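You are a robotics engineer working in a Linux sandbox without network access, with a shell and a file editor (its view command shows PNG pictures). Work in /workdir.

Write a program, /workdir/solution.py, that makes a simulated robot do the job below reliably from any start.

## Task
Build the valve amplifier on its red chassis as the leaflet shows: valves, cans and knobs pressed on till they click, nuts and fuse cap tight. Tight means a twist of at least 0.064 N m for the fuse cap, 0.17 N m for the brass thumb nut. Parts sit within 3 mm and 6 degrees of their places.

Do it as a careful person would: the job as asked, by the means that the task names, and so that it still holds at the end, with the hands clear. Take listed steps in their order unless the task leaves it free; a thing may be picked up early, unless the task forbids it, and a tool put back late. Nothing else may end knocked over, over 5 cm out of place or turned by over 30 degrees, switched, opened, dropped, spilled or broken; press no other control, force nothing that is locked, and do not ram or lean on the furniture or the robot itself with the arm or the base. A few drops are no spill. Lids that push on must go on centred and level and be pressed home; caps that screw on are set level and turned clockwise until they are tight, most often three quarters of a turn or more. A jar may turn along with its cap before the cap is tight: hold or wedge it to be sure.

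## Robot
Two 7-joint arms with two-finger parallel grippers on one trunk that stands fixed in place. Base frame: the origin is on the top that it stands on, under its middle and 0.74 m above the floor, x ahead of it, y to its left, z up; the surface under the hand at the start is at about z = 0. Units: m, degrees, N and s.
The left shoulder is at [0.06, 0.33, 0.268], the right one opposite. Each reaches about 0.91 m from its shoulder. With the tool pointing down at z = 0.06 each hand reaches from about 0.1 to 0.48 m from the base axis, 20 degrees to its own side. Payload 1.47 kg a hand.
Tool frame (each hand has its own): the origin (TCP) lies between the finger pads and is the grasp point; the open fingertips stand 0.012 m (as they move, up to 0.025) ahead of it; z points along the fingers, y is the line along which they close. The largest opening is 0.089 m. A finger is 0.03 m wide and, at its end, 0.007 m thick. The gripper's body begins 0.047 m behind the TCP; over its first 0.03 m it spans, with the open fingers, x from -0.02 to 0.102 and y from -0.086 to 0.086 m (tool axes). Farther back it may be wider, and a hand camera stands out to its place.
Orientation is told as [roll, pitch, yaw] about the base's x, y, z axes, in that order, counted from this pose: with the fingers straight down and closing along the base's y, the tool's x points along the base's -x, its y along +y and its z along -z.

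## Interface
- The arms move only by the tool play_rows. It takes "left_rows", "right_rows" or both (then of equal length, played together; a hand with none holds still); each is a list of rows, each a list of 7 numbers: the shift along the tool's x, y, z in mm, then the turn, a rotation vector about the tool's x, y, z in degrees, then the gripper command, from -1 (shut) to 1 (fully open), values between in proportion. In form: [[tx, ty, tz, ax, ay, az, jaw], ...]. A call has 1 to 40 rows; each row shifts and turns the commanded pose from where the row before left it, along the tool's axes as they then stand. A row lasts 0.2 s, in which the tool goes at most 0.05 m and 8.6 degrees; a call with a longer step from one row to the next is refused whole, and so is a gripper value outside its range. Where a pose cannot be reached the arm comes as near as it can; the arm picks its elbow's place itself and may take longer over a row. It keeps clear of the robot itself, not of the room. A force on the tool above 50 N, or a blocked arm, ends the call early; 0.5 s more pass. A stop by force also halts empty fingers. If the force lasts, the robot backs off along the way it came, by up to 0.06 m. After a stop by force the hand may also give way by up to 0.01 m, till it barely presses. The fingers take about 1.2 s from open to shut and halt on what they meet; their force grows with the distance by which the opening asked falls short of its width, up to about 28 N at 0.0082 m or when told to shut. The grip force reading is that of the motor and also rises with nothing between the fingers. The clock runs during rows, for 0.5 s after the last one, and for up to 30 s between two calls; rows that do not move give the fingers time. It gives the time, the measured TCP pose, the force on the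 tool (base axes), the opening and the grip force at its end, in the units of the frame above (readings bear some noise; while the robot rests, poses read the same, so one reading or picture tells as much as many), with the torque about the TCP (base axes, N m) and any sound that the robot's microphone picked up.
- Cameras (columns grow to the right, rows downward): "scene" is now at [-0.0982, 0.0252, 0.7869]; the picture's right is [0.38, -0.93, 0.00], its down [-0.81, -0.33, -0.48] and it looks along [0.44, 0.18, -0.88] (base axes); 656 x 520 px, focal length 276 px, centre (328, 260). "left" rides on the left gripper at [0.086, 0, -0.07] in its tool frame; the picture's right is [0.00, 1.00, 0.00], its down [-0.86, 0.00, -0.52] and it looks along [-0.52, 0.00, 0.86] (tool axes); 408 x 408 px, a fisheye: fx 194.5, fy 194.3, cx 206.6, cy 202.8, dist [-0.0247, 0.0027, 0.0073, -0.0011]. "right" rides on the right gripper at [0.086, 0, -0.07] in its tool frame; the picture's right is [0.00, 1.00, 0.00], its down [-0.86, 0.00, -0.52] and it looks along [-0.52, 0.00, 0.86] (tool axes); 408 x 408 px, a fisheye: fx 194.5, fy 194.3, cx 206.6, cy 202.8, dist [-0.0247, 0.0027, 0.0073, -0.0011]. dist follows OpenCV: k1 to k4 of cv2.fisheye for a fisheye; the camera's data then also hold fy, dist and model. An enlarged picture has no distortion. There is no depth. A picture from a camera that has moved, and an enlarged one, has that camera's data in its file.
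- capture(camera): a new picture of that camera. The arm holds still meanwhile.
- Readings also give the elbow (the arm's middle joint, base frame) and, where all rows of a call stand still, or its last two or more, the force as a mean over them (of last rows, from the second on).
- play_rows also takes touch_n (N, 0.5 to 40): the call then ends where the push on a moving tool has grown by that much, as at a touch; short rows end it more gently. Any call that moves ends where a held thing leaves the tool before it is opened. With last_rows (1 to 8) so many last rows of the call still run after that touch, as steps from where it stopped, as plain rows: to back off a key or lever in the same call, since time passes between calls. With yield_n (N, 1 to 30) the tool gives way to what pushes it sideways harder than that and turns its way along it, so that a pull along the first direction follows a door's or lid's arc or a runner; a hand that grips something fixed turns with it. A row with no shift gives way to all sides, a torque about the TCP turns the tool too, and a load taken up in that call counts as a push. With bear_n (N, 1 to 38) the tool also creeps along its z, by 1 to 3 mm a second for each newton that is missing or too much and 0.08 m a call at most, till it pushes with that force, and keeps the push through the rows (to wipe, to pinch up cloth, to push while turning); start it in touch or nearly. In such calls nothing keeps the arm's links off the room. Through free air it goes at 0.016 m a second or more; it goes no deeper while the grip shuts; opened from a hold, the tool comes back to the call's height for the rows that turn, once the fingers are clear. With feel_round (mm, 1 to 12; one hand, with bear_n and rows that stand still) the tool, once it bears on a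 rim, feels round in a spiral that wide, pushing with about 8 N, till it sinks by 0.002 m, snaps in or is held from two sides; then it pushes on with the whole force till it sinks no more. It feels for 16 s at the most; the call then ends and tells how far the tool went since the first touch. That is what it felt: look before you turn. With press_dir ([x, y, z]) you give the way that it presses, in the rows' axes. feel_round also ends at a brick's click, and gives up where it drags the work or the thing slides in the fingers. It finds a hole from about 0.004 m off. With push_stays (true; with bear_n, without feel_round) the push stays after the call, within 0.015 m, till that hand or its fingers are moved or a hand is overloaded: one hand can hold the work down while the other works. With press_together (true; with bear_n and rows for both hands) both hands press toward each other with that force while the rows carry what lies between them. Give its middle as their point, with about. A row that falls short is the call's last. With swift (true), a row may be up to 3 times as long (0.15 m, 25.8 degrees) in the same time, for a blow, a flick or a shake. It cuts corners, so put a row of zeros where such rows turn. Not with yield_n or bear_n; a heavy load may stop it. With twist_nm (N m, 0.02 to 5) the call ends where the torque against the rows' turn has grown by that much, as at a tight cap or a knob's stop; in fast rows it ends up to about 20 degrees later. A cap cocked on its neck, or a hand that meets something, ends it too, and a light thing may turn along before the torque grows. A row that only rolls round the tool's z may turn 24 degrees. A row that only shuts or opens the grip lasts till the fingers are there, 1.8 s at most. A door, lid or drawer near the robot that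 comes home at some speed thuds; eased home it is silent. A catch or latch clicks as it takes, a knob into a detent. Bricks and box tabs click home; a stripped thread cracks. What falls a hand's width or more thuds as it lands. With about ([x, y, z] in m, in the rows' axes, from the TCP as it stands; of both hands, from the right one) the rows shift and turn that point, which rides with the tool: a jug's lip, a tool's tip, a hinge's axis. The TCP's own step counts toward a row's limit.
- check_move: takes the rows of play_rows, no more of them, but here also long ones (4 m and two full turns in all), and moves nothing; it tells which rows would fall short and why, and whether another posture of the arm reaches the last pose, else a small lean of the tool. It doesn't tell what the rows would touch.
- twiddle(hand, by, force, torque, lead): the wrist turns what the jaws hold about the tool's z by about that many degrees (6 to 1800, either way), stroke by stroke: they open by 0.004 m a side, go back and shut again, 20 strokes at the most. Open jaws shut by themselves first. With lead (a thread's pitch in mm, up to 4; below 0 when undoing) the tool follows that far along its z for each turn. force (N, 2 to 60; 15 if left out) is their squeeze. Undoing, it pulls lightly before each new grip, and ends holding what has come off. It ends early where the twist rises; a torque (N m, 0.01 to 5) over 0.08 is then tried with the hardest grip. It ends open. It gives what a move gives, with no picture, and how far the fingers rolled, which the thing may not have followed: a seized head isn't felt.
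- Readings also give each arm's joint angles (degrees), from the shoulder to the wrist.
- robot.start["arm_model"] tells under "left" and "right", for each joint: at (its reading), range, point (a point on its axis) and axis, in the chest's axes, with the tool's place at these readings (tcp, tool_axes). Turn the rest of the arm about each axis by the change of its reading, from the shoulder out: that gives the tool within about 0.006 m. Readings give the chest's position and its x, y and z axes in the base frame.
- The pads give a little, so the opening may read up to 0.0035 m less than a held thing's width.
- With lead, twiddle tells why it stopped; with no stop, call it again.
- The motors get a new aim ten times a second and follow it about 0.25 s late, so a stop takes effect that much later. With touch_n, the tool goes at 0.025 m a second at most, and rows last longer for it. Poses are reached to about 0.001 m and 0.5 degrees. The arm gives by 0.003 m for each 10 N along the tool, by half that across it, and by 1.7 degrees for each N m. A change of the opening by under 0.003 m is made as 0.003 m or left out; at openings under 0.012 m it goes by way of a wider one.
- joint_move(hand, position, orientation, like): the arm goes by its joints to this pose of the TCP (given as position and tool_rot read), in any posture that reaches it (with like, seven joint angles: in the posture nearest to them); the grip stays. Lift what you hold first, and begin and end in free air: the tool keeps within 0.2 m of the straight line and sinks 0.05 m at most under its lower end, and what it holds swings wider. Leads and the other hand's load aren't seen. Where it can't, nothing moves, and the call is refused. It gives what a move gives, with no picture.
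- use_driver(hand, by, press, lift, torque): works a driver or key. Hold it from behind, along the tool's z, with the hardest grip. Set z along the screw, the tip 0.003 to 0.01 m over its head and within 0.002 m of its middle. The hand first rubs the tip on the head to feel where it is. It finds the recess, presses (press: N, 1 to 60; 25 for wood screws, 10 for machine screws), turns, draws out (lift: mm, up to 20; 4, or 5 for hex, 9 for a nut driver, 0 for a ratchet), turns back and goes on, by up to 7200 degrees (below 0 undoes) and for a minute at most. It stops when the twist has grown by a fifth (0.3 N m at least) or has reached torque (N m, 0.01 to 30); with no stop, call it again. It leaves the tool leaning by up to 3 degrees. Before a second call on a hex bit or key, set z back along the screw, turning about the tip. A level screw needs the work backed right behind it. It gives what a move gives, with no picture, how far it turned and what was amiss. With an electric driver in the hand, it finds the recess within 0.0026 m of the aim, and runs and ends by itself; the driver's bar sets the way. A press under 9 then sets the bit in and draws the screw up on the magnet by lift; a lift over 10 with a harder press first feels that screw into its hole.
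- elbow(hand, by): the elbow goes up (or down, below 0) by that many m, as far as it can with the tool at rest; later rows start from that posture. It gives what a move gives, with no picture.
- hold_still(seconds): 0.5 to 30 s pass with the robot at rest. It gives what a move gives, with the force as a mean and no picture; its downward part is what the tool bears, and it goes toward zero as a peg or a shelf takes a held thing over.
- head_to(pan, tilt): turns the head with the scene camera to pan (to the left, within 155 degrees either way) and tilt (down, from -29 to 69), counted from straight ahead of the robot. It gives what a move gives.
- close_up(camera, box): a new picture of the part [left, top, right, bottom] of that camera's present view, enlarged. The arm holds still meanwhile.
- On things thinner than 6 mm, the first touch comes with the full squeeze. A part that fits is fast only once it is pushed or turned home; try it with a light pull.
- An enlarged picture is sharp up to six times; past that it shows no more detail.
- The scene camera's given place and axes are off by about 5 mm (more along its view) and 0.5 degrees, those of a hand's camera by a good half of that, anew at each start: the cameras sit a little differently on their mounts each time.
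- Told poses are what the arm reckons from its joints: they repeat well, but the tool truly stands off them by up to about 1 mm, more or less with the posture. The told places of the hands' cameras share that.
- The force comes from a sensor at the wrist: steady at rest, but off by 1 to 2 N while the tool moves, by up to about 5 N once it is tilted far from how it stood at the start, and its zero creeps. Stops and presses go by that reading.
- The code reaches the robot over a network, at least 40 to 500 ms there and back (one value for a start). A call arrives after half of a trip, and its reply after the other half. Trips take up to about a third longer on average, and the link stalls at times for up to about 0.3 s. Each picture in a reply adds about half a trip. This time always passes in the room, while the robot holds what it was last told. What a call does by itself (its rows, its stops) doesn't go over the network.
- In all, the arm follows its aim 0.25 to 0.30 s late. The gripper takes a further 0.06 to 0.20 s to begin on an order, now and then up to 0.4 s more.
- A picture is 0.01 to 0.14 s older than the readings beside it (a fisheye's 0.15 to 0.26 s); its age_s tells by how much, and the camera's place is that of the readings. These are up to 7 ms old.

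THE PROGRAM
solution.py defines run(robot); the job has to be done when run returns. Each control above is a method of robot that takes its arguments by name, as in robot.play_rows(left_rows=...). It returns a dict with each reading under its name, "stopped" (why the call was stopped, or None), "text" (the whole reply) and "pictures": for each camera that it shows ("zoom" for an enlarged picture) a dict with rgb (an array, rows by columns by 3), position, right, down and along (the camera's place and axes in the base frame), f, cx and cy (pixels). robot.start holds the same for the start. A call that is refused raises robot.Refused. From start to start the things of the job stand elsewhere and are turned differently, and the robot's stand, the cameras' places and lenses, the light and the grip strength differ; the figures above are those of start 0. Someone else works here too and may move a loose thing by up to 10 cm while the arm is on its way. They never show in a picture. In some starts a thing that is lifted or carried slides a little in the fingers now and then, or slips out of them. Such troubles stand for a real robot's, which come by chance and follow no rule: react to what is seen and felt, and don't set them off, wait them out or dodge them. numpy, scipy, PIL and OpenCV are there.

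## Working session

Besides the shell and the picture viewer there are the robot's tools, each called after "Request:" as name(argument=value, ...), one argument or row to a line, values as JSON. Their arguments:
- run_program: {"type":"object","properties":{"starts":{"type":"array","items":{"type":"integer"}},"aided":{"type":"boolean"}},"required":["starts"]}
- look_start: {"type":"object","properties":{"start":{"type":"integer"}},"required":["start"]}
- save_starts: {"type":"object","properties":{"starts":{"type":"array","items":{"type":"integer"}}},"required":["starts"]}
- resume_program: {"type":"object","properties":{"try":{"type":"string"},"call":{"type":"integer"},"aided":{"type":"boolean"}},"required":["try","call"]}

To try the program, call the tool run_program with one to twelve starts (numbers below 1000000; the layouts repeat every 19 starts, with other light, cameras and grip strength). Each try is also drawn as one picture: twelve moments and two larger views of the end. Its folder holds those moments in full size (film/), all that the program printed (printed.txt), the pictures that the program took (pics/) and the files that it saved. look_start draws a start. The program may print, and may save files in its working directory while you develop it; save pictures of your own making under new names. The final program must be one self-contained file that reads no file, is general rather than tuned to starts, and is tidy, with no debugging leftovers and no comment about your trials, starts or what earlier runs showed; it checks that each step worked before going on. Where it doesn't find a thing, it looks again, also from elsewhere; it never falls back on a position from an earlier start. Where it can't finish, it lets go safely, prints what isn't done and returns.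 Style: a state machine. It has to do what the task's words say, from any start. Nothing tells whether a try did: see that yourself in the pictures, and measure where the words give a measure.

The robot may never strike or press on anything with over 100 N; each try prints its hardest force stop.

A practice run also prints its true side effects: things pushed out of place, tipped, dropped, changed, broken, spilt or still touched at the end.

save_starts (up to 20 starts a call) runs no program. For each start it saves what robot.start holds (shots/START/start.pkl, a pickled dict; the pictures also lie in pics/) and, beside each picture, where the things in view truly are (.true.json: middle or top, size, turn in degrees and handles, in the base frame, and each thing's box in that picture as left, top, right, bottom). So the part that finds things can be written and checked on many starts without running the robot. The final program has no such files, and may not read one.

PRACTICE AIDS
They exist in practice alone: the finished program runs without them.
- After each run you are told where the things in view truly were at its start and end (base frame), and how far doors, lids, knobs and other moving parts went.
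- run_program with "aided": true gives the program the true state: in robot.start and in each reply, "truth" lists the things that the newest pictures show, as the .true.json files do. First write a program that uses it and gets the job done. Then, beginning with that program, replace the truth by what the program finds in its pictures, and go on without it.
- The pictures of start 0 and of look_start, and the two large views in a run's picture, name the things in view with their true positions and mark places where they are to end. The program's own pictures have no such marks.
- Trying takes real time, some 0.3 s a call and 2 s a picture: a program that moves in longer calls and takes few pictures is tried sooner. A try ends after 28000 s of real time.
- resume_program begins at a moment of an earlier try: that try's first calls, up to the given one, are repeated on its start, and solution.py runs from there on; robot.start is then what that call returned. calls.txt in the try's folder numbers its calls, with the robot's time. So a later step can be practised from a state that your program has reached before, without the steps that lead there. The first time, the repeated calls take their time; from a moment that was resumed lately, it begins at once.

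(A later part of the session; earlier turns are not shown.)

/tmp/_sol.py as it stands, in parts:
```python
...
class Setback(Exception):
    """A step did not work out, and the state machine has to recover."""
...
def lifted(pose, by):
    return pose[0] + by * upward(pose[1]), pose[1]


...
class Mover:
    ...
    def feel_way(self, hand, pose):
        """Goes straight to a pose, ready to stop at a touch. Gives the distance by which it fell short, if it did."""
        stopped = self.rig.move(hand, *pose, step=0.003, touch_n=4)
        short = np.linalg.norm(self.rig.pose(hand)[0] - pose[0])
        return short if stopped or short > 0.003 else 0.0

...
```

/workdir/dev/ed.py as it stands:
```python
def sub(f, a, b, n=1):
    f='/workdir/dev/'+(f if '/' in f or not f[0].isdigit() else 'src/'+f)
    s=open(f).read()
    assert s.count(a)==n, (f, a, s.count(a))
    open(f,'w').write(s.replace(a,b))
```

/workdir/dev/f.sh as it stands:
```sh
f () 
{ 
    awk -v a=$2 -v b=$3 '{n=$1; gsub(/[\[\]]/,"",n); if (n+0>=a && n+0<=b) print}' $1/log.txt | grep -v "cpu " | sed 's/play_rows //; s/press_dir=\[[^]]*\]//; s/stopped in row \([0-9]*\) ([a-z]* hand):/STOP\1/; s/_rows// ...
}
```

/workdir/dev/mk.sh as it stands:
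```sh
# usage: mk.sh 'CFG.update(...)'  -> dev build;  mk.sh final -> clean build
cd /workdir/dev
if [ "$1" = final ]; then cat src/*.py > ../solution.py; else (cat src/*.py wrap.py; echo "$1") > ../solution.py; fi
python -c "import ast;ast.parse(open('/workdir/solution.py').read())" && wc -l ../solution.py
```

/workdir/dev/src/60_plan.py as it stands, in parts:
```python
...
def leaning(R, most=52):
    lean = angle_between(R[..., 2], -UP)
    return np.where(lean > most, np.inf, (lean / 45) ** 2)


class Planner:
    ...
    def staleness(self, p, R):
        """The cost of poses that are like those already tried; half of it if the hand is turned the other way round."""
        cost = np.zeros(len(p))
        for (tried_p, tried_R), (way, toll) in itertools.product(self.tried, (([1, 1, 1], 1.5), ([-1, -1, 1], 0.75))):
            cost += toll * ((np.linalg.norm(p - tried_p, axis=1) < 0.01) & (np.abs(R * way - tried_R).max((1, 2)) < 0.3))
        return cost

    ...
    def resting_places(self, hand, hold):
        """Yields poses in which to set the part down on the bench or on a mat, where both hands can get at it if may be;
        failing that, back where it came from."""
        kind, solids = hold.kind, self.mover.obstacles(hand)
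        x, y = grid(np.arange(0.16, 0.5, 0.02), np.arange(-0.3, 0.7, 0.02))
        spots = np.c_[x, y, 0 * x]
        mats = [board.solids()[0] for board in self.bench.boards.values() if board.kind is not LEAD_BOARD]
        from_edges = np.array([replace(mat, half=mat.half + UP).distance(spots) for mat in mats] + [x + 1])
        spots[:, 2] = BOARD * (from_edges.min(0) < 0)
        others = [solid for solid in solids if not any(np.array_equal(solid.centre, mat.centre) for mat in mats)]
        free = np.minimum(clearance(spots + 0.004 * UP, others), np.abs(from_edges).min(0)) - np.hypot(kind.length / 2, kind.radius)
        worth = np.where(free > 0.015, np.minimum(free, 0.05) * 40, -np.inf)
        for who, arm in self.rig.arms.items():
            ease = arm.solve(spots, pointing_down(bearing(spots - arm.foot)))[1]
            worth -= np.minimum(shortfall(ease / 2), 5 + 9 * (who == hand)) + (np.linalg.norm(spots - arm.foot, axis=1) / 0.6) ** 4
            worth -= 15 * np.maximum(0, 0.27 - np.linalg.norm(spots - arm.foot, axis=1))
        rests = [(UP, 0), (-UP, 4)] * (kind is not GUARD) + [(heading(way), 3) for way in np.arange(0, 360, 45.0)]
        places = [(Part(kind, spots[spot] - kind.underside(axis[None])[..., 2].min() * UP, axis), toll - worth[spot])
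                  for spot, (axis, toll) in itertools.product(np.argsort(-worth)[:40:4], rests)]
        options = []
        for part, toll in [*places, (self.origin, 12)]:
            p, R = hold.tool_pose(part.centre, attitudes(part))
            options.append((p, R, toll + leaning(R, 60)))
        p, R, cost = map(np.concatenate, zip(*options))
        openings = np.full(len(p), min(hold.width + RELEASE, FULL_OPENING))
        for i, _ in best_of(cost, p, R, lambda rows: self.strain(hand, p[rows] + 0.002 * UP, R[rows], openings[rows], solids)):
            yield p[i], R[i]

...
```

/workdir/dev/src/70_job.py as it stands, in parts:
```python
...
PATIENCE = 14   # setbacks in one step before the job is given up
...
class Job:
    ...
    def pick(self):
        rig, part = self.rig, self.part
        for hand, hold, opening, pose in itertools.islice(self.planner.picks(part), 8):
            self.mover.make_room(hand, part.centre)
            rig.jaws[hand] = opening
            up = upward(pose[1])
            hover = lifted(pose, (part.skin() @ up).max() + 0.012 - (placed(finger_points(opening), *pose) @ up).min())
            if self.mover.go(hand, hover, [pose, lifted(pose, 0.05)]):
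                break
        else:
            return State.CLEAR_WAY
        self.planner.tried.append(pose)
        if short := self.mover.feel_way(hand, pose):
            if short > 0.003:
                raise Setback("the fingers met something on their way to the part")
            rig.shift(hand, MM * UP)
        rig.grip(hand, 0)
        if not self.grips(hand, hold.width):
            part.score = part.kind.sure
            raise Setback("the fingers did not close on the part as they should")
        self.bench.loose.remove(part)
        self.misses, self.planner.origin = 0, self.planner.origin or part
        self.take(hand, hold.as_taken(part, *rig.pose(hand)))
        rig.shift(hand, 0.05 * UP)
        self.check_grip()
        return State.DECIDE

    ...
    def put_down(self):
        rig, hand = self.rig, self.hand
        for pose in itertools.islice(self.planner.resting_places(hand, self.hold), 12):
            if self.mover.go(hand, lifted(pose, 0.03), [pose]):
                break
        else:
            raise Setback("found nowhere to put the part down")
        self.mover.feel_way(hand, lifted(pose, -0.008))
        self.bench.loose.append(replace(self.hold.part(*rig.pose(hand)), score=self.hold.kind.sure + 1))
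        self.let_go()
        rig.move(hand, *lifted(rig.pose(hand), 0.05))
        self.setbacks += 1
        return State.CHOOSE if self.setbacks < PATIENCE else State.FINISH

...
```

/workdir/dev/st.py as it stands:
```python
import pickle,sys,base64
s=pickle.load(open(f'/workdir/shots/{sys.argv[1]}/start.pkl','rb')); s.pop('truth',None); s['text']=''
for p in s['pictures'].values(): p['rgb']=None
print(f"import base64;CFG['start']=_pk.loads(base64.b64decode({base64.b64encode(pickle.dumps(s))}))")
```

View /workdir/runs/033_start126/film.png

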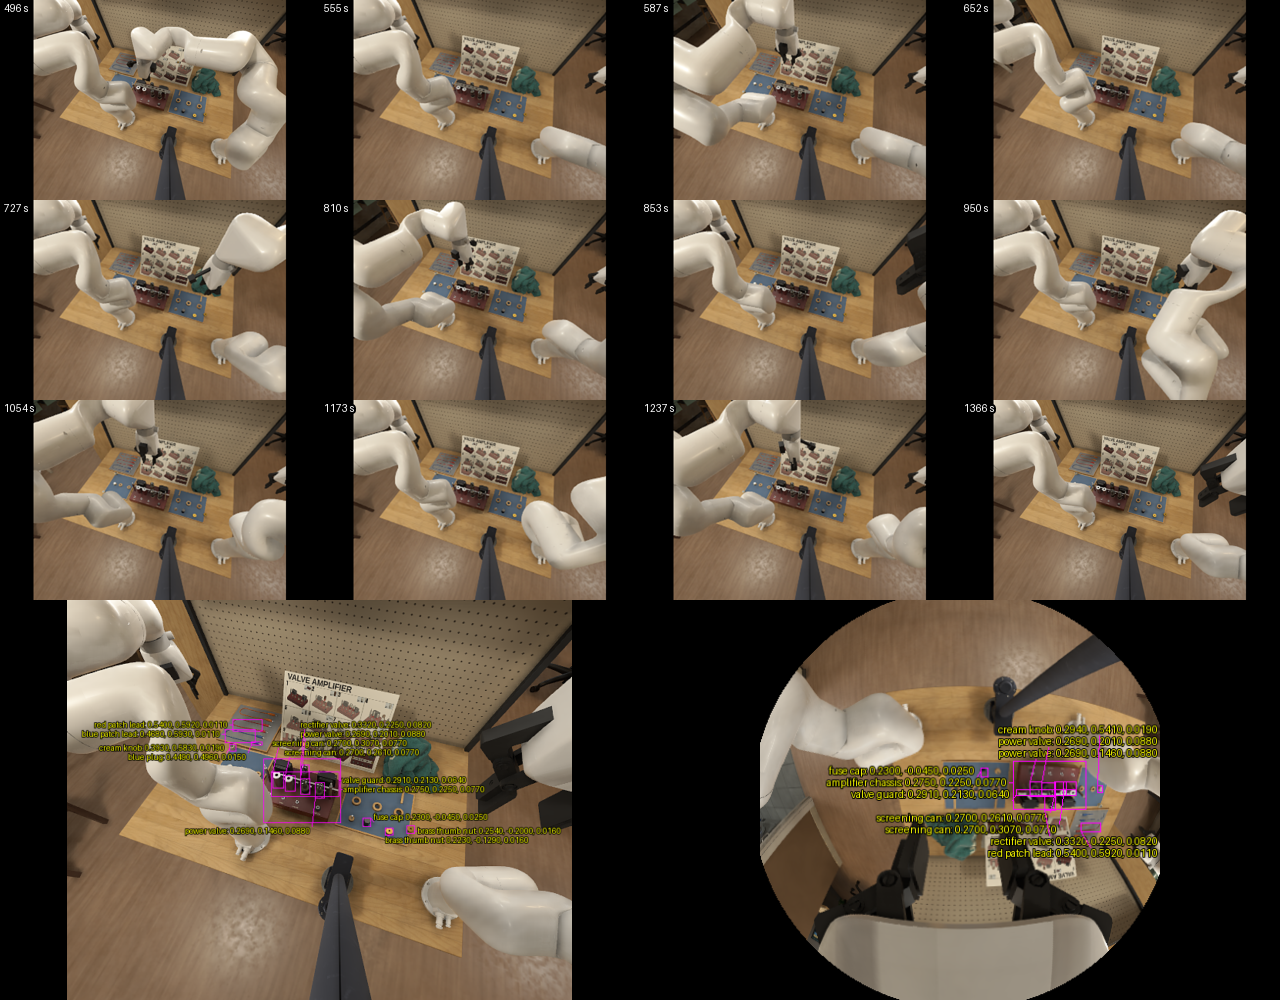

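```bash
cd /workdir; . dev/f.sh; cd runs; f 033_start126 107 118 330; cd ../dev; cat src/50_motion.py
```

```text
107 607.8 close_up camera=left 
   [107] INSPECT valve guard [300.4 210.1 105.2] -> [300.8 209.8 104.6] [0.02, -1.0, -0.01] s1.69 err[-0.2  0.8  0.6] tilt 90/29
   [107] == PICK guard
108 607.8 check_move left=18  every row is in reach
109 614.5 left=13 swift=True  L [319.8,258.8,139.6] [-30.5,-8.1,-83.9] F[0.3,-0.2,1.2] T[0.03,-0.01,-0.06] w54.0/0.1 q[-34,-10,38,140,17,78,88]
110 616.7 left=8 touch_n=4  L [308.5,258.6,120.3] [-30.5,-8.0,-83.9] F[0.4,-0.4,1.4] T[0.07,-0.04,-0.08] w54.0/0.1 q[-33,-9,38,144,18,74,87]
111 618.1 left=1  L [308.2,258.7,120.8] [-30.5,-8.3,-84.0] F[0.1,-0.2,1.9] T[0.08,0.0,-0.09] w38.0/27.8 q[-33,-9,38,144,18,74,87]
112 619.2 left=2  L [308.2,257.9,170.6] [-30.4,-8.2,-84.0] F[0.4,-0.3,-0.3] T[0.11,-0.02,-0.08] w38.0/27.8 q[-36,-17,39,140,20,85,85]
   [112]  L phi80[30,66]x-45
   [112] == DECIDE guard
   [112] == PUT_DOWN guard
113 619.2 check_move left=10  every row is in reach
114 621.5 left=7 swift=True  L [323.8,259.8,146.3] [-30.0,-8.4,-84.1] F[0.2,-0.1,-0.4] T[0.08,-0.02,-0.06] w38.0/28.1 q[-35,-10,39,140,18,79,87]
115 622.7 left=13 touch_n=4  L [322.9,259.4,144.1] [-30.1,-8.4,-84.1] F[0.2,-0.5,0.1] T[0.13,0.0,-0.1] w38.0/27.8 q[-35,-10,39,140,18,78,87] STOP3 the force on the tool changed by as much as was asked
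116 623.8 left=1  L [323.0,259.4,144.1] [-30.1,-8.4,-84.1] F[0.4,-0.4,1.0] T[0.06,0.02,-0.08] w47.7/0.2 q[-35,-10,39,140,18,78,87]
117 624.8 left=2  L [346.9,260.1,187.0] [-30.0,-8.4,-84.1] F[0.4,-0.2,1.0] T[0.03,0.0,-0.07] w47.7/0.2 q[-36,-9,38,132,16,86,89]
   [117] == CHOOSE guard
   [117] == INSPECT guard
118 624.8 check_move left=4  every row is in reach
# ---------------------------------------------------------------------------------------------- getting about

NO_POINTS = np.zeros((0, 3))
FAIRWAY = 0.32   # the x at which there is the most room between the robot and the back of the bench
TUCK = 25        # the first joint's angle in an arm that is tucked in


def stacked(poses):
    return np.array([p for p, _ in poses]), np.array([R for _, R in poses])


def upward(R):
    """The steepest way up that leads out between the fingers."""
    return unit(UP - R[..., 2:, 1] * R[..., 1])


def lifted(pose, by):
    return pose[0] + by * upward(pose[1]), pose[1]


def drawn_back(pose, by):
    return pose[0] - by * pose[1][:, 2], pose[1]


def swung(pose, pivot, angles):
    """The pose turned clockwise by each of the angles about an upright line."""
    return [(pivot + turn @ (pose[0] - pivot), turn @ pose[1]) for turn in rotation(-np.outer(angles, UP))]


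class Mover:
    """Takes the hands from place to place, clear of everything that is known to stand on the bench."""

    def __init__(self, rig, bench):
        self.rig, self.bench = rig, bench
        self.load = {hand: NO_POINTS for hand in OTHER}   # the skin of what each hand holds, in tool axes

    def park_pose(self, hand):
        direction, distance, height = PARK[hand]
        return self.rig.arms[hand].foot + distance * heading(direction) + height * UP, pointing_down(direction)

    def parked(self, hand):
        return np.linalg.norm(self.rig.pose(hand)[0] - self.park_pose(hand)[0]) < 0.02

    def parked_joints(self, hand, tucked=False):
        """An arm that is tucked in has its shoulder turned clockwise, so that its housing points away from the work."""
        q = self.rig.arms[hand].solve(*stacked([self.park_pose(hand)]))[0][0]
        if tucked:
            q[0], q[2] = TUCK, q[0] - TUCK
        return q

    def needs_tuck(self, hand, point):
        """Whether the point is so close to the other arm's foot that the hand only gets there with that arm tucked in."""
        return hand == "right" and np.linalg.norm((point - self.rig.arms["left"].foot)[:2]) < 0.21

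    def obstacles(self, hand, but=None, point=None):
        """What stands on the bench, and the other arm as it stands while the hand works (at the point)."""
        other, tucked = OTHER[hand], point is not None and self.needs_tuck(hand, point)
        q = self.rig.joints(other) if self.parked(other) and not tucked else self.parked_joints(other, tucked)
        return self.bench.solids(but) + self.rig.arms[other].links(q)

    def skin(self, hand):
        return np.vstack([hand_points(max(self.rig.jaws[hand], self.rig.opening(hand))), self.load[hand]])

    def sweep(self, hand, start, end):
        """Poses from one to another by way of evenly turning joints, which keeps within the joints' limits;
        but the way neither sags nor bulges toward the back of the bench."""
        arm = self.rig.arms[hand]
        q, ease = arm.solve(*stacked([start, end]))
        if ease[1] < -20:
            return None
        roll = self.rig.joints(hand)[6]
        q[0, 6] = roll + wrap(q[0, 6] - roll)
        for count in range(1, 80):
            share = np.linspace(0, 1, count + 1)
            p, R = arm.forward(q[0] + share[:, None] * (q[1] - q[0]))[:2]
            chord = np.linspace(p[0], p[-1], count + 1)
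            p[:, 0], p[:, 2] = np.minimum(p[:, 0], np.maximum(chord[:, 0], FAIRWAY)), np.maximum(p[:, 2], chord[:, 2])
            turns = np.linalg.norm(rotation_vector(R[1:] @ np.swapaxes(R[:-1], 1, 2)), axis=1)
            if np.linalg.norm(np.diff(p, axis=0), axis=1).max() < 0.075 and turns.max() < 20:
                return [*zip(p[1:-1], R[1:-1]), end]
        return None

    def raised(self, hand, pose, points, height):
        """The pose lifted until all the points are above the height, and drawn in as far as reach demands."""
        p, R = pose
        arm = self.rig.arms[hand]
        lift = max(0.0, height - placed(points, p, R)[:, 2].min())
        options = p + lift * UP + np.linspace(0, lift, 8)[:, None] * unit((arm.foot - p) * [1, 1, 0])
        ease = arm.solve(options, np.tile(R, (8, 1, 1)))[1]
        return options[np.argmax(ease > 0)], R

    def load_room(self, hand, poses):
        """The least room between a hand's load and the arms. The controller does not know of the load."""
        if not len(self.load[hand]):
            return np.inf
        arm, (p, R) = self.rig.arms[hand], stacked(poses)
        others = self.rig.arms[OTHER[hand]].links(self.rig.joints(OTHER[hand]))
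        return min(clearance(points, others + arm.links(q)[:2]).min()
                   for points, q in zip(placed(self.load[hand][::3], p, R), arm.solve(p, R)[0]))

    def route(self, hand, goal, beside=()):
        """A clear way to the goal (up, across and down, as low as the things on the bench allow), or None."""
        start, points, solids = self.rig.pose(hand), self.skin(hand), [*self.bench.solids(), *beside]
        at_ends = room(points, *stacked([start, goal]), solids).min() - 0.002
        for detour, height in itertools.product((0, 0.4, 1), (0.07, 0.12, 0.175, 0.22, 0.29)):
            high_start, high_goal = high = [self.raised(hand, pose, points, height) for pose in (start, goal)]
            wide_start, wide_goal = ((p + [detour * (FAIRWAY - p[0]), 0, 0], R) for p, R in high)
            across = self.sweep(hand, wide_start, wide_goal)
            if across is None:
                continue
            if detour:
                across = legs(high_start, [wide_start], 0.05) + across + legs(wide_goal, [high_goal], 0.05)
            level = [pose for a, b in itertools.pairwise([high_start, *across]) for pose in line(a, b, 0.02, 7)]
            upright = line(start, high_start, 0.015, 8) + line(high_goal, goal, 0.015, 8)
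            if (room(points, *stacked(level), solids).min() >= (0.012 if height < 0.175 else min(0.012, at_ends))
                    and room(points, *stacked(upright), solids).min() >= min(0.003, at_ends)
                    and self.load_room(hand, level + upright) >= min(0, self.load_room(hand, [start]) - 0.002)):
                up = legs(start, [high_start], 0.05) if high_start[0][2] > start[0][2] else []
                down = [high_goal] + line(high_goal, goal, 0.05, 8) if high_goal[0][2] > goal[0][2] else []
                return up + across + down + [goal]
        return None

    def drive(self, hand, path):
        stopped = self.rig.follow(hand, path, swift=True)
        p, R = self.rig.pose(hand)
        if stopped or np.linalg.norm(p - path[-1][0]) > 0.008 or np.abs(R - path[-1][1]).max() > 0.06:
            raise Setback(f"the {hand} hand did not get there: {stopped or 'out of reach'}")

    def hand_solids(self, hand):
        """Roughly the room that a hand and its load take up."""
        bunches = bunched(placed(self.skin(hand), *self.rig.pose(hand)))
        return [box((bunch.min(0) + bunch.max(0)) / 2, np.ptp(bunch, axis=0)) for bunch in bunches]

    def park(self, hand):
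        """Takes a hand to its parking place; from high up by its joints, if there is no other way."""
        if self.parked(hand):
            return
        rig, goal = self.rig, self.park_pose(hand)
        path = self.route(hand, goal, self.hand_solids(OTHER[hand]))
        if path and rig.reaches(hand, path):
            self.drive(hand, path)
        else:
            rig.move(hand, *self.raised(hand, rig.pose(hand), self.skin(hand), 0.22))
            rig.move_by_joints(hand, goal, self.parked_joints(hand))

    def set_posture(self, hand, tucked=False):
        """Puts a parked arm's joints in order; the controller lets the elbow wander as the hand goes about."""
        rig, q = self.rig, self.parked_joints(hand, tucked)
        sunk = rig.arms[hand].forward(q[None])[2][0, 3, 2] - rig.reading[hand + "_elbow"][2]
        if sunk > 0.03:
            rig.call("elbow", hand=hand, by=float(sunk))
        rig.move_by_joints(hand, rig.pose(hand), q)

    def make_room(self, hand, point):
        """Tucks the other arm in, if the hand is to work at a point that calls for it."""
        other = OTHER[hand]
        if self.needs_tuck(hand, point):
            self.park(other)
            if abs(self.rig.joints(other)[0] - TUCK) > 10:
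                self.set_posture(other, True)

    def go(self, hand, goal, later=(), meeting=False):
        """Takes a hand to its goal, if the arm can also go on from there through the later poses.
        The other hand is parked first, unless the two are meeting."""
        if not meeting:
            self.park(OTHER[hand])
        if self.parked(hand) and abs(self.rig.joints(hand)[2]) > 45:
            self.set_posture(hand)
        path = self.route(hand, goal, self.hand_solids(OTHER[hand]) if meeting else ())
        if path is None or not self.rig.reaches(hand, path + legs(path[-1], later)):
            return False
        self.drive(hand, path)
        return True

    def feel_way(self, hand, pose):
        """Goes straight to a pose, ready to stop at a touch. Gives the distance by which it fell short, if it did."""
        stopped = self.rig.move(hand, *pose, step=0.003, touch_n=4)
        short = np.linalg.norm(self.rig.pose(hand)[0] - pose[0])
        return short if stopped or short > 0.003 else 0.0

    def back_off(self, hand):
        """Frees a hand that has no load from what it may grip, and draws it back from the other hand;
        or takes a hand up from whatever it is close to."""
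        rig, empty = self.rig, not len(self.load[hand])
        if empty and rig.jaws[hand] == 0:
            rig.grip(hand, min(rig.opening(hand) + 0.008, FULL_OPENING))
        (p, R), points = rig.pose(hand), self.skin(hand)
        if np.linalg.norm(p - rig.pose(OTHER[hand])[0]) < 0.12:
            if empty:
                rig.move(hand, *drawn_back((p, R), 0.08))
        elif (room(points, p[None], R[None], self.bench.solids(), 0.03)[0] < 0.03
              and SHELF.distance(placed(points, p + 0.06 * UP, R)).min() > 0):
            rig.move(hand, *lifted((p, R), 0.06))

    def look_at(self, hand, marks, azimuth, slant, distance, facing=None, strict=4, field=56):
        """Points the hand down where its camera sees the marks from about this side, slant and distance.
        The stricter, the more of those it gives up to have every mark in sight and within the field (degrees)."""
        arm, camera = self.rig.arms[hand], self.rig.cameras[hand]
        facing = bearing(self.rig.pose(hand)[1][:, 0]) if facing is None else facing
        swing, steep, far, turn = grid(np.arange(-60, 61, 20.0), [2.2, 1, 0.6, 0.2, -1, -2.2], [1, 1.25, 1.6], np.arange(-180, 180, 20.0))
        slants = np.radians(slant * steep)[:, None]
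        eyes = marks.mean(0) + distance * far[:, None] * (np.sin(slants) * heading(azimuth + swing) + np.cos(slants) * UP)
        R = pointing_down(facing + turn)
        p = eyes - R @ camera.place
        points, solids, rays = self.skin(hand), self.obstacles(hand), unit((marks - eyes[:, None]) @ R)
        behind_hand = cKDTree(unit(points - camera.place)).query(rays)[0] < 0.05
        off_axis = angle_between(rays, camera.axes[:, 2])
        cost = (np.abs(swing) / 50 + 2 * np.abs(1 - steep) + 2 * (far - 1) + np.abs(turn) / 200 + shortfall(arm.solve(p, R)[1])
                + (strict * (behind_hand | (off_axis > field)) + (off_axis / 45) ** 3).mean(1))

        def hindrance(rows):
            sight = np.linspace(marks, eyes[rows, None], 40, axis=2)[:, :, 3:]
            blocked = clearance(sight, solids).min(2) < 0
            return strict * blocked.mean(1) + np.where(room(points, p[rows], R[rows], solids, 0.03) > 0.02, 0, np.inf)

        if not any(self.go(hand, (p[i], R[i])) for i, _ in itertools.islice(best_of(cost, p, R, hindrance), 12)):
            raise Setback("found nowhere to look from")


def room(points, p, R, solids, limit=0.015):
    """For each pose, how much room the bench top and the solids leave round the points (tool axes)."""
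    return np.minimum(gaps(points, p, R, solids, limit), (R[:, 2] @ points.T).min(1) + p[:, 2])


def best_of(cost, p, R, extra_cost):
    """Yields (index, total cost) of poses, best first. The extra cost, slow to work out, is only asked for
    where it can matter. A caller who asks for more did not like the last pose, so its likes are put back."""
    total, known = cost.astype(float), np.zeros(len(cost), bool)
    while len(total) and np.isfinite(total.min()):
        best = total.argmin()
        if known[best]:
            yield best, total[best]
            total += 0.7 * ((np.linalg.norm(p - p[best], axis=1) < 0.05) & (np.abs(R - R[best]).max((1, 2)) < 0.3))
            total[best] = np.inf
        else:
            rows = np.argsort(np.where(known, np.inf, total))[:min(60 + known.sum() // 2, 3000)]
            rows = rows[~known[rows] & np.isfinite(total[rows])]
            total[rows] += extra_cost(rows)
            known[rows] = True


def legs(start, poses, step=0.03):
    """Straight, unhurried legs through the poses, with a halt at the end of each."""
    return [pose for a, b in itertools.pairwise([start, *poses]) for pose in line(a, b, step, 8) + [b]]


def shortfall(ease):
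    """The cost of working near the limits of the joints."""
    return np.where(ease < 1, np.inf, np.maximum(0, 1 - ease / 12) ** 2)
```

```bash
cd /workdir/dev; python - <<'E'
from ed import sub
sub('70_job.py','''        self.mover.feel_way(hand, lifted(pose, -0.008))
        self.bench.loose.append''','''        self.planner.tried.append(pose)
        if self.mover.feel_way(hand, lifted(pose, -0.008)) > 0.02 and self.setbacks < PATIENCE:
            raise Setback("the part met something before it was down")
        self.bench.loose.append''')
sub('60_plan.py','''options.append((p, R, toll + leaning(R, 60)))''','''options.append((p, R, toll + leaning(R, 60) + self.staleness(p, R)))''')
E
bash mk.sh "$(python st.py 126);CFG.update(bad=3,tmax=800,steps=[7],virtual=list(range(7)))
_pi=Planner.__init__
def _p(self,*a): _pi(self,*a); self.origin=Part(GUARD,np.array([0.375,-0.07,0.02]),np.array([0,-1.,0]))
Planner.__init__=_p"; cat src/40_bench.py src/55_eyes.py
```

```text
2417 ../solution.py
# ---------------------------------------------------------------------------------------------- the job

@dataclass(frozen=True, eq=False)
class Step:
    """One part to be fitted. Heights are those of the part's centre, in mm."""
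    name: str
    kind: Round | Plate
    site: tuple         # on the chassis
    entry: float        # the greatest height at which the part can meet something
    seat: float         # its height when it is home, or for a screwed part when its thread starts
    push: float         # N
    clicks: bool = False
    twist: float = 0.0  # N m, with a margin over what counts as tight
    thread: float = 0.0  # how far it goes down as it is screwed on

    @property
    def hover(self):
        """How far above its seat the part is held for a last look, in metres."""
        return (self.entry - self.seat + 20) * MM


LEAFLET = (Step("rectifier", RECTIFIER, (0, 55.5), 92, 82, 28, clicks=True),
           Step("first power valve", POWER_VALVE, (24.5, -5), 98, 88, 28, clicks=True),
           Step("second power valve", POWER_VALVE, (78, -5), 98, 88, 28, clicks=True),
           Step("first small valve", SMALL_VALVE, (-80, -5), 83, 75, 28, clicks=True),
           Step("second small valve", SMALL_VALVE, (-35, -5), 83, 75, 28, clicks=True),
           Step("first can", CAN, (-80, -5), 137, 77, 28, clicks=True),
           Step("second can", CAN, (-35, -5), 137, 77, 28, clicks=True),
           Step("guard", GUARD, (0, -5), 156, 138, 6),
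           Step("first nut", NUT, POSTS[0], 160, 154, 5, twist=0.25, thread=6),
           Step("second nut", NUT, POSTS[1], 160, 154, 5, twist=0.25, thread=6),
           Step("fuse", FUSE, (90, -58), 74, 61, 3),
           Step("fuse cap", CAP, (90, -58), 93, 69, 5, twist=0.12, thread=3),
           Step("middle knob", KNOB, DIALS[1], 70, 58, 32, clicks=True),
           Step("left knob", KNOB, DIALS[0], 70, 58, 32, clicks=True),
           Step("right knob", KNOB, DIALS[2], 70, 58, 32, clicks=True))

BACK_WALL = box([0.75, 0, 0.5], [0.3, 3, 1])
SHELF = box([0.65, 0, 0.8], [0.4, 3, 0.4])   # it overhangs the back of the bench


class Bench:
    """What is known to stand on the bench."""

    def __init__(self, arms):
        self.columns = [rod([0, 0, 0], [0, 0, 0.04], 0.06), MAST, *(arm.column() for arm in arms)]
        self.chassis = self.leaflet = self.cloth = None
        self.lost = True     # whether the chassis has yet to be found, or found again
        self.boards = {}
        self.loose = []
        self.mistaken = []   # parts that a close look did not bear out
        self.strictness = 1  # the share of the usual agreement that is asked of a part; less for one that stays missing
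        self.fitted = []     # the steps whose parts stand in their places

    def seated(self, step):
        axis = heading(self.chassis.yaw) if step.kind is GUARD else UP
        return Part(step.kind, self.chassis.at([*step.site, step.seat]), axis)

    def needed(self, kind):
        return sum(step.kind is kind for step in LEAFLET if step not in self.fitted)

    def standing(self, but=None):
        """The leaflet and the amplifier; room for them all over if they are yet to be found."""
        leaflet = self.leaflet or box([0.6, 0.19, 0.135], [0.28, 0.5, 0.27])
        if self.lost:
            return [leaflet, box([0.3, 0.2, 0.08], [0.4, 0.7, 0.16])]
        fitted = [self.seated(step) for step in self.fitted if step is not but]
        return [leaflet, *self.chassis.solids(), *(solid for part in fitted for solid in part.solids())]

    def tall_solids(self, but=None):
        return self.columns + self.standing(but)

    def solids(self, but=None):
        """Everything, but for one loose part or the part of one step."""
        things = [*self.boards.values(), *(part for part in self.loose if part is not but)]
        return [BACK_WALL, SHELF, *self.tall_solids(but), *(solid for thing in things for solid in thing.solids()),
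                *filter(None, [self.cloth])]

    def hides(self, centre, eye):
        """Whether the amplifier is in the way from an eye to a part."""
        return clearance(np.linspace(eye, centre, 40, axis=-2)[..., :30, :], self.tall_solids()).min(-1) < 0.001

    def in_stands(self, kind):
        """The places on the boards in which a part of the kind may have been left standing."""
        board, stands, foot = {FUSE: (VALVE_BOARD, slice(0, 1), 0.009), RECTIFIER: (VALVE_BOARD, slice(1, 4), 0.011),
                               POWER_VALVE: (VALVE_BOARD, slice(1, 4), 0.011),
                               SMALL_VALVE: (CAN_BOARD, slice(0, 2), 0.013)}.get(kind, (None, None, None))
        if board not in self.boards:
            return []
        return [Part(kind, stand.centre * [1, 1, 0] + (foot + kind.length / 2) * UP, UP, kind.sure)
                for stand in self.boards[board].solids()[1:][stands]]

    def note_boards(self, patch):
        self.cloth = patch.cloth() or self.cloth
        for kind in BOARDS:
            board = patch.candidates(kind)[0]
            if board.score > kind.sure:
                self.boards[kind] = Part(kind, board.centre * [1, 1, 0] + BOARD / 2 * UP, heading(bearing(board.axis)))

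    def over_deck(self, point):
        return point[2] > DECK * MM and self.chassis.solids()[0].distance(point * [1, 1, 0] + 0.02 * UP) < 0

    def patch(self, views, middle, half):
        """A patch of the bench, of the deck or of the top of what stands on the deck, by where its middle is."""
        _, body, *fixtures = self.standing()
        boards = [solid for board in self.boards.values() for solid in board.solids() if solid.half[1] > 0.05]
        if middle[2] > TOPS * MM:
            return Patch(views, middle, half, [*boards, body, *fixtures], self.columns)
        if self.over_deck(middle):
            return Patch(views, middle, half, [*boards, body], fixtures[:2] + self.columns)
        return Patch(views, middle, half, boards, [body, *self.columns])

    def believes(self, part):
        return part.score >= self.strictness * part.kind.sure

    def note_parts(self, patch, kinds):
        """Replaces what is known of these kinds in a patch of the bench by what it shows."""
        found = []
        for kind in kinds:
            expected = [part for part in self.loose + self.in_stands(kind) if part.kind is kind and patch.holds(part)]
            found += patch.candidates(kind, expected)
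        found = [part for part in found if not any(part.kind is other.kind and overlap(part, other) for other in self.mistaken)]
        kept = [part for part in self.loose if not (part.kind in kinds and patch.holds(part))]
        self.loose = []
        for part in sorted(found + kept, key=lambda part: part.kind.sure - part.score):
            alike = sum(other.kind is part.kind and other not in kept for other in self.loose)
            if (self.believes(part) and (part in kept or alike < self.needed(part.kind))
                    and not any(overlap(part, other) for other in self.loose)):
                self.loose.append(part)

    def note_again(self, part, found):
        """Replaces a part by the best of those that a close look found near it, and gives that; or None."""
        self.loose = [other for other in self.loose if other is not part]
        for seen in found:
            if self.believes(seen) and (overlap(seen, part) or not any(overlap(seen, other) for other in self.loose)):
                self.loose.append(seen)
                return seen
        self.mistaken.append(part)
        return None


def overlap(a, b):
    """Whether two parts take up the same room, so that they cannot both be there."""
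    def core(part):
        return part.centre + np.linspace(-0.4, 0.4, 9)[:, None] * part.kind.length * part.axis

    return min(a.distance(core(b)).min(), b.distance(core(a)).min()) < 0.002
# ---------------------------------------------------------------------------------------------- looking round

SIDES = (np.array([0.25, -0.12, 0]), np.array([0.29, 0.5, 0]))
MIDDLE = np.array([0.28, 0.22, 0])
OUTSKIRTS = (np.array([0.25, -0.45, 0]), np.array([0.28, 0.8, 0]), np.array([0.1, 0.0, 0]))


def corners(middle, half):
    return middle + half * np.array([[-1, -1, 0], [-1, 1, 0], [1, -1, 0], [1, 1, 0]])


def nearer_hand(point):
    return "left" if point[1] > 0.17 else "right"


class Eyes:
    """Keeps the picture of the bench up to date by looking at it with the hand cameras."""

    def __init__(self, rig, bench, mover):
        self.rig, self.bench, self.mover = rig, bench, mover

    def view(self, hand, middle, half):
        """A view of a level square, less what the robot, the leaflet and the amplifier hide of it."""
        rig, bench = self.rig, self.bench
        tiles = corners(middle, half / 2) if half > 0.15 else [middle]
        pictures = [rig.photograph(hand, corners(tile, half / np.sqrt(len(tiles)) + 0.005)) for tile in tiles]
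        view = View(pictures, rig.cameras[hand], middle, half, np.clip(half / 200, 0.0003, 0.0007))
        for points in (*np.split(finger_points(rig.opening(hand)), 2), BODY_POINTS[BODY_POINTS[:, 0] < 0.04]):
            view.hide(placed(points, *rig.pose(hand)))
        arms = rig.arms[hand].links(rig.joints(hand))[:2] + rig.arms[OTHER[hand]].links(rig.joints(OTHER[hand]))
        for solid in bench.tall_solids() + [replace(link, half=link.half * [0.8, 0.8, 1]) for link in arms]:
            points = solid.surface(0.02)
            view.hide(points if solid is bench.leaflet else points[points[:, 2] > max(middle[2], (DECK - 1) * MM)])
        return view

    def views(self, middle, half, azimuth, slant, distance):
        """Two views of a level square from opposite sides."""
        hand, views = nearer_hand(middle), []
        marks = np.vstack([middle, corners(middle, 0.6 * half)])
        if (self.rig.pose(hand)[0] - middle) @ heading(azimuth) < 0:
            azimuth += 180
        for side in (azimuth, azimuth + 180):
            self.mover.look_at(hand, marks, side, slant, distance, side if half > 0.15 else None)
            views.append(self.view(hand, middle, half))
        if half > 0.15:
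            self.rig.cameras[hand].wood = np.mean([view.wood for view in views], 0)
        return views

    def survey(self, middle, half, kinds, azimuth=0):
        """Finds the parts of these kinds on a square of the bench or of the amplifier."""
        views = self.views(middle, half, azimuth, 16 if half > 0.15 else 24, max(2 * half, 0.27))
        if half > 0.15:
            self.bench.note_boards(Patch(views, middle, half))
        self.bench.note_parts(self.bench.patch(views, middle, half), kinds)

    def inspect(self, part):
        """A close look at both ends of a part. Gives the part as it is seen then, or None if it is not there."""
        half = part.kind.length / 2 + 0.025
        across_arm = bearing(part.centre - self.rig.arms[nearer_hand(part.centre)].foot) + 90
        azimuth = bearing(part.axis) if abs(part.axis[2]) < 0.8 and part.kind is not GUARD else across_arm
        views = self.views(part.centre, min(half, 0.15), azimuth, 28, max(0.22, 2 * half))
        patch = self.bench.patch(views, part.centre, half)
        return self.bench.note_again(part, map(patch.settled, patch.candidates(part.kind, [part])))

    def find_chassis(self):
        """Looks for the red chassis from high up, and for the leaflet behind it; its dials tell how it is turned."""
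        rig, bench = self.rig, self.bench
        bench.lost = True
        for middle, azimuth in itertools.product((MIDDLE, *SIDES), (180, 90)):
            hand = next((who for who in OTHER if len(self.mover.load[who])), "left" if middle[1] > 0.3 else "right")
            self.mover.look_at(hand, corners(middle, 0.1), azimuth, 15, 0.475, azimuth)
            ahead = middle + [0.05, 0, 0]
            view = View([rig.photograph(hand, corners(ahead + 0.04 * UP, 0.21))], rig.cameras[hand], ahead, 0.36, 0.001)
            bench.leaflet = bench.leaflet or find_leaflet(view)
            if bench.leaflet:
                view.hide(bench.leaflet.surface(0.05))
            for _, (x, y, _), yaw in Patch([view], middle, 0.2).rectangles("red", 0.27, 0.17, DECK * MM)[:2]:
                guess = Chassis(x, y, yaw)
                if len(self.mover.load[hand]):
                    self.face_dials(hand, guess)
                sighting = self.sighting(hand, guess, np.arange(-6, 7, 2))
                if len(sighting[2]) >= 2:
                    chassis, miss = fit_chassis(guess, [sighting], rig.cameras, False)
                    if miss < 0.002:
                        bench.chassis, bench.lost = chassis, False
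                        return sighting
        raise Setback("the chassis was not found")

    def sighting(self, hand, chassis, turns=(0,)):
        picture = self.rig.photograph(hand, chassis.dial_strip())
        return hand, picture, find_dials(picture, self.rig.cameras[hand].error, chassis, turns)

    def face_dials(self, hand, chassis):
        self.mover.look_at(hand, chassis.dial_marks(), chassis.yaw - 90, 12, 0.26, strict=16, field=40)

    def calibrate(self, hand, sightings):
        """Sees the dials from three sides, which tells where the camera truly sits on the hand."""
        marks = self.bench.chassis.dial_marks()
        outward = bearing(marks.mean(0) - self.rig.arms[hand].foot)
        for turn, slant, distance in ((-100, 5, 0.25), (0, 18, 0.33), (100, 5, 0.25)):
            self.mover.look_at(hand, marks, outward + turn, slant, distance, outward + turn)
            sightings.append(self.sighting(hand, self.bench.chassis))
        if sum(len(dials) for _, _, dials in sightings[-3:]) < 6:
            raise Setback("the dials did not show")
        self.bench.chassis, miss = fit_chassis(self.bench.chassis, sightings, self.rig.cameras, True)
        if miss > 0.003:
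            raise Setback("the chassis was moved while it was being measured")

    def check_chassis(self, hand):
        """Takes a new look at the dials, as the chassis stands loose."""
        bench = self.bench
        for _ in range(2):
            self.face_dials(hand, bench.chassis)
            sighting = self.sighting(hand, bench.chassis, (0, -2, 2))
            if len(sighting[2]) >= 2:
                seen, miss = fit_chassis(bench.chassis, [sighting], self.rig.cameras, False)
                if miss < 0.001:
                    bench.chassis, bench.lost = bench.chassis.updated(seen), False
                    return
            self.find_chassis()
        raise Setback("the dials did not show")

    def check_hold(self, hand, hold):
        """How the part lies in the fingers now, as the hand's own camera sees it; it may have slid or tipped."""
        (p, R), camera, kind = self.rig.pose(hand), self.rig.cameras[hand], hold.kind
        centre, eye = p + R @ hold.centre, p + R @ camera.place
        if self.bench.hides(centre, eye):
            return hold
        half, axes = min(kind.length / 2 + kind.radius / 2, 0.045) + 0.012, frame(eye - centre, R[:, 1])
        view = View([self.rig.photograph(hand, corners(0, half) @ axes.T + centre)], camera, centre, half, half / 200, axes)
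        changes = np.zeros((1, 3))
        for blur, step, counts, keep in ((1, 1, (8, 6, 3), 8), (0.5, 0.4, (2, 2, 2), 3), (0.3, 0.15, (2, 2, 2), 1)):
            around = np.stack(grid(*(np.arange(-count, count + 1) for count in counts)), 1) * step * [1.4, 1.4, 4]
            changes = (changes[:, None] + around).reshape(-1, 3)
            tried = hold.slipped(changes)
            scores = agreement(kind, p + tried.centre @ R.T, tried.axis @ R.T, [view], blur * MM, 0) - hold.toll(changes)
            changes = changes[np.argsort(-scores)[:keep]]
        return hold.slipped(changes[0]) if scores.max() > 0.26 and marked(changes[0]) else hold
```

Request:
resume_program(
  try="030_start126",
  call=322,
  aided=true,
)

```text
start 126: the program ran to its end; ended at 683 s after 143 calls; force stops 0; side effects: none; picture: runs/034_start126/film.png
truly, at the start (base frame, m): amplifier chassis middle [0.275, 0.225, 0.077], turned -90.0 degrees; fuse middle [0.23, 0.01, 0.025], turned -90.0 degrees; valve guard middle [0.375, -0.07, 0.02], turned -90.0 degrees; small valve middle [0.346, 0.47, 0.02], turned -36.0 degrees; screening can middle [0.361, 0.392, 0.023], turned -177.0 degrees; power valve middle [0.31, 0.048, 0.024], turned -128.0 degrees; small valve middle [0.246, 0.422, 0.02], turned 46.0 degrees; screening can middle [0.278, 0.596, 0.023], turned 35.0 degrees; power valve middle [0.282, -0.103, 0.025], turned -107.0 degrees; rectifier valve middle [0.1, -0.044, 0.015], turned -10.0 degrees; cream knob middle [0.393, 0.583, 0.019], turned -1.0 degrees; cream knob middle [0.196, 0.587, 0.019], turned -77.0 degrees; cream knob middle [0.294, 0.541, 0.019], turned 147.0 degrees; fuse cap middle [0.23, -0.045, 0.025], turned -90.0 degrees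; brass thumb nut middle [0.254, -0.2, 0.016], turned 58.0 degrees; brass thumb nut middle [0.223, -0.129, 0.016], turned 3.0 degrees
truly, at the end (base frame, m): amplifier chassis middle [0.275, 0.225, 0.077], turned -90.0 degrees; valve guard middle [0.271, 0.224, 0.138], turned -90.0 degrees; small valve middle [0.27, 0.261, 0.075], turned -57.0 degrees; screening can middle [0.27, 0.261, 0.077], turned 130.0 degrees; power valve middle [0.27, 0.146, 0.088], turned 117.0 degrees; screening can middle [0.27, 0.307, 0.077], turned -70.0 degrees; power valve middle [0.269, 0.201, 0.088], turned 126.0 degrees; rectifier valve middle [0.332, 0.225, 0.082], turned 157.0 degrees; cream knob middle [0.393, 0.583, 0.019], turned -1.0 degrees; cream knob middle [0.294, 0.541, 0.019], turned 147.0 degrees; fuse cap middle [0.23, -0.045, 0.025], turned -90.0 degrees; brass thumb nut middle [0.254, -0.2, 0.016], turned 58.0 degrees; brass thumb nut middle [0.223, -0.129, 0.016], turned 3.0 degrees; blue patch lead middle [0.468, 0.593, 0.011]; blue plug middle [0.449, 0.496, 0.015], turned 49.0 degrees; red patch lead middle [0.54, 0.592, 0.011]
guard t=680 search search search search search put_down
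The amplifier is built.
end t=683 calls=143 real=364 cpu=54
```

```bash
cd /workdir/dev; bash mk.sh "CFG.update(bad=12,tmax=800,steps=[0,3,5,12])
_pk0=Planner.picks
def _pks(self,part):
    if not getattr(DEV,'__dict__').get('dragged'): return iter(())
    return _pk0(self,part)
Planner.picks=_pks
_dr=Job.drag
def _drg(self):
    DEV.dragged=1; return _dr(self)
Job.drag=_drg
_sd=Job.step_done
def _sdn(self):
    DEV.dragged=0; return _sd(self)
Job.step_done=_sdn"
```

```text
2427 ../solution.py
```

Request:
run_program(
  starts=[127,129,137],
  aided=true,
)

```text
start 127: the program ran to its end; ended at 395 s after 279 calls; force stops 0; side effects: none; picture: runs/035_start127/film.png
truly, at the start (base frame, m): amplifier chassis middle [0.303, 0.228, 0.077], turned 16.0 degrees; fuse middle [0.23, 0.01, 0.025], turned -90.0 degrees; valve guard middle [0.375, -0.07, 0.02], turned -90.0 degrees; small valve middle [0.223, 0.313, 0.011], turned -80.0 degrees; screening can middle [0.357, 0.609, 0.021], turned -31.0 degrees; power valve middle [0.305, 0.01, 0.053], turned -90.0 degrees; small valve middle [0.345, 0.529, 0.02], turned -65.0 degrees; screening can middle [0.414, 0.43, 0.022], turned 66.0 degrees; power valve middle [0.257, -0.143, 0.024], turned 52.0 degrees; rectifier valve middle [0.251, -0.06, 0.024], turned -119.0 degrees; cream knob middle [0.259, 0.593, 0.019], turned 26.0 degrees; cream knob middle [0.196, 0.491, 0.019], turned -40.0 degrees; cream knob middle [0.244, 0.515, 0.019], turned -173.0 degrees; fuse cap middle [0.172, -0.041, 0.011], turned 170.0 degrees; brass thumb nut middle [0.199, -0.111, 0.016], turned -32.0 degrees; brass thumb nut middle [0.202, -0.183, 0.016], turned -162.0 degrees
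truly, at the end (base frame, m): amplifier chassis middle [0.303, 0.228, 0.077], turned 16.0 degrees; fuse middle [0.23, 0.01, 0.025], turned -90.0 degrees; valve guard middle [0.375, -0.07, 0.02], turned -90.0 degrees; small valve middle [0.223, 0.313, 0.011], turned -80.0 degrees; screening can middle [0.226, 0.201, 0.077], turned 16.0 degrees; power valve middle [0.305, 0.01, 0.053], turned -90.0 degrees; small valve middle [0.227, 0.201, 0.077], turned 146.0 degrees; screening can middle [0.415, 0.43, 0.022], turned 66.0 degrees; power valve middle [0.259, -0.145, 0.025], turned -30.0 degrees; rectifier valve middle [0.288, 0.282, 0.082], turned -32.0 degrees; cream knob middle [0.275, 0.161, 0.058], turned 103.0 degrees; cream knob middle [0.224, 0.415, 0.019], turned -42.0 degrees; cream knob middle [0.244, 0.515, 0.019], turned -173.0 degrees; fuse cap middle [0.172, -0.041, 0.011], turned 170.0 degrees; brass thumb nut middle [0.199, -0.111, 0.016], turned -32.0 degrees; brass thumb nut middle [0.202, -0.183, 0.016], turned -162.0 degrees
rectifier: the fingers cannot get at the rectifier
rectifier t=140 Xclear_way@58 clear_way drag
first small valve: the fingers cannot get at the small valve
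first small valve t=211 Xclear_way@108 clear_way drag
first can: the fingers cannot get at the screening can
first can t=306 Xclear_way@161 clear_way drag
middle knob: the fingers cannot get at the knob
middle knob t=392 Xclear_way@221 clear_way drag search search
The amplifier is built.
end t=395 calls=279 real=677 cpu=64

start 129: the program ran to its end; ended at 436 s after 251 calls; force stops 0; side effects: none; picture: runs/035_start129/film.png
truly, at the start (base frame, m): amplifier chassis middle [0.292, 0.208, 0.077], turned 22.0 degrees; fuse middle [0.23, 0.01, 0.025], turned -90.0 degrees; valve guard middle [0.375, -0.07, 0.02], turned -90.0 degrees; small valve middle [0.277, 0.595, 0.019], turned 7.0 degrees; screening can middle [0.216, 0.594, 0.023], turned 80.0 degrees; power valve middle [0.313, -0.023, 0.024], turned 117.0 degrees; small valve middle [0.408, 0.451, 0.02], turned -85.0 degrees; screening can middle [0.259, 0.333, 0.014], turned 59.0 degrees; power valve middle [0.305, -0.07, 0.053], turned -90.0 degrees; rectifier valve middle [0.211, -0.122, 0.024], turned 13.0 degrees; cream knob middle [0.406, 0.581, 0.019], turned -118.0 degrees; cream knob middle [0.236, 0.446, 0.019], turned 25.0 degrees; cream knob middle [0.323, 0.523, 0.019], turned 18.0 degrees; fuse cap middle [0.324, -0.264, 0.011], turned 90.0 degrees; brass thumb nut middle [0.18, -0.062, 0.009], turned -57.0 degrees; brass thumb nut middle [0.178, -0.181, 0.011], turned 84.0 degrees
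truly, at the end (base frame, m): amplifier chassis middle [0.292, 0.208, 0.077], turned 22.0 degrees; fuse middle [0.23, 0.01, 0.025], turned -90.0 degrees; valve guard middle [0.375, -0.07, 0.02], turned -90.0 degrees; small valve middle [0.277, 0.595, 0.019], turned 10.0 degrees; screening can middle [0.218, 0.172, 0.077], turned 26.0 degrees; power valve middle [0.313, -0.023, 0.024], turned 117.0 degrees; small valve middle [0.217, 0.172, 0.076], turned -168.0 degrees; screening can middle [0.259, 0.333, 0.014], turned 59.0 degrees; power valve middle [0.305, -0.07, 0.053], turned -90.0 degrees; rectifier valve middle [0.271, 0.26, 0.082], turned -144.0 degrees; cream knob middle [0.272, 0.138, 0.058], turned -86.0 degrees; cream knob middle [0.236, 0.446, 0.019], turned 25.0 degrees; cream knob middle [0.323, 0.523, 0.019], turned 18.0 degrees; fuse cap middle [0.324, -0.264, 0.011], turned 90.0 degrees; brass thumb nut middle [0.18, -0.062, 0.009], turned -58.0 degrees; brass thumb nut middle [0.178, -0.181, 0.011], turned 84.0 degrees
rectifier: the fingers cannot get at the rectifier
rectifier t=165 Xclear_way@60 clear_way drag
first small valve: the fingers cannot get at the small valve
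first small valve t=245 Xclear_way@110 clear_way drag
first can: the fingers cannot get at the screening can
first can t=350 Xclear_way@162 clear_way drag
middle knob: the fingers cannot get at the knob
middle knob t=432 Xclear_way@217 clear_way drag
The amplifier is built.
end t=436 calls=251 real=697 cpu=56

start 137: the program ran to its end; ended at 446 s after 291 calls; force stops 0; side effects: none; picture: runs/035_start137/film.png
truly, at the start (base frame, m): amplifier chassis middle [0.291, 0.204, 0.077], turned 176.0 degrees; fuse middle [0.23, 0.01, 0.025], turned -90.0 degrees; valve guard middle [0.375, -0.07, 0.02], turned -90.0 degrees; small valve middle [0.223, 0.531, 0.02], turned 174.0 degrees; screening can middle [0.387, 0.393, 0.023], turned -106.0 degrees; power valve middle [0.306, 0.043, 0.025], turned -97.0 degrees; small valve middle [0.285, 0.452, 0.02], turned 81.0 degrees; screening can middle [0.402, 0.472, 0.023], turned -169.0 degrees; power valve middle [0.305, -0.07, 0.053], turned -90.0 degrees; rectifier valve middle [0.242, -0.103, 0.024], turned 158.0 degrees; cream knob middle [0.379, 0.617, 0.011], turned 10.0 degrees; cream knob middle [0.269, 0.399, 0.019], turned 108.0 degrees; cream knob middle [0.194, 0.434, 0.019], turned 99.0 degrees; fuse cap middle [0.256, -0.196, 0.02], turned 42.0 degrees; brass thumb nut middle [0.181, -0.182, 0.009], turned 7.0 degrees; brass thumb nut middle [0.233, -0.058, 0.016], turned -55.0 degrees
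truly, at the end (base frame, m): amplifier chassis middle [0.291, 0.204, 0.077], turned 176.0 degrees; fuse middle [0.23, 0.01, 0.025], turned -90.0 degrees; valve guard middle [0.375, -0.07, 0.02], turned -90.0 degrees; small valve middle [0.373, 0.204, 0.075], turned 91.0 degrees; screening can middle [0.386, 0.393, 0.023], turned -107.0 degrees; power valve middle [0.306, 0.043, 0.025], turned -97.0 degrees; small valve middle [0.283, 0.452, 0.02], turned 81.0 degrees; screening can middle [0.373, 0.204, 0.077], turned 21.0 degrees; power valve middle [0.305, -0.07, 0.053], turned -90.0 degrees; rectifier valve middle [0.287, 0.148, 0.082], turned -138.0 degrees; cream knob middle [0.379, 0.617, 0.011], turned 10.0 degrees; cream knob middle [0.34, 0.258, 0.058], turned -7.0 degrees; cream knob middle [0.193, 0.435, 0.019], turned 99.0 degrees; fuse cap middle [0.256, -0.196, 0.02], turned 42.0 degrees; brass thumb nut middle [0.18, -0.182, 0.009], turned 7.0 degrees; brass thumb nut middle [0.233, -0.058, 0.016], turned -55.0 degrees
rectifier: the fingers cannot get at the rectifier
rectifier t=144 Xclear_way@58 clear_way drag
first small valve: the fingers cannot get at the small valve
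first small valve t=233 Xclear_way@108 clear_way drag
first can: the fingers cannot get at the screening can
first can t=324 Xclear_way@166 clear_way drag
middle knob: the fingers cannot get at the knob
middle knob t=443 Xclear_way@226 clear_way drag put_down
The amplifier is built.
end t=446 calls=291 real=742 cpu=63
```

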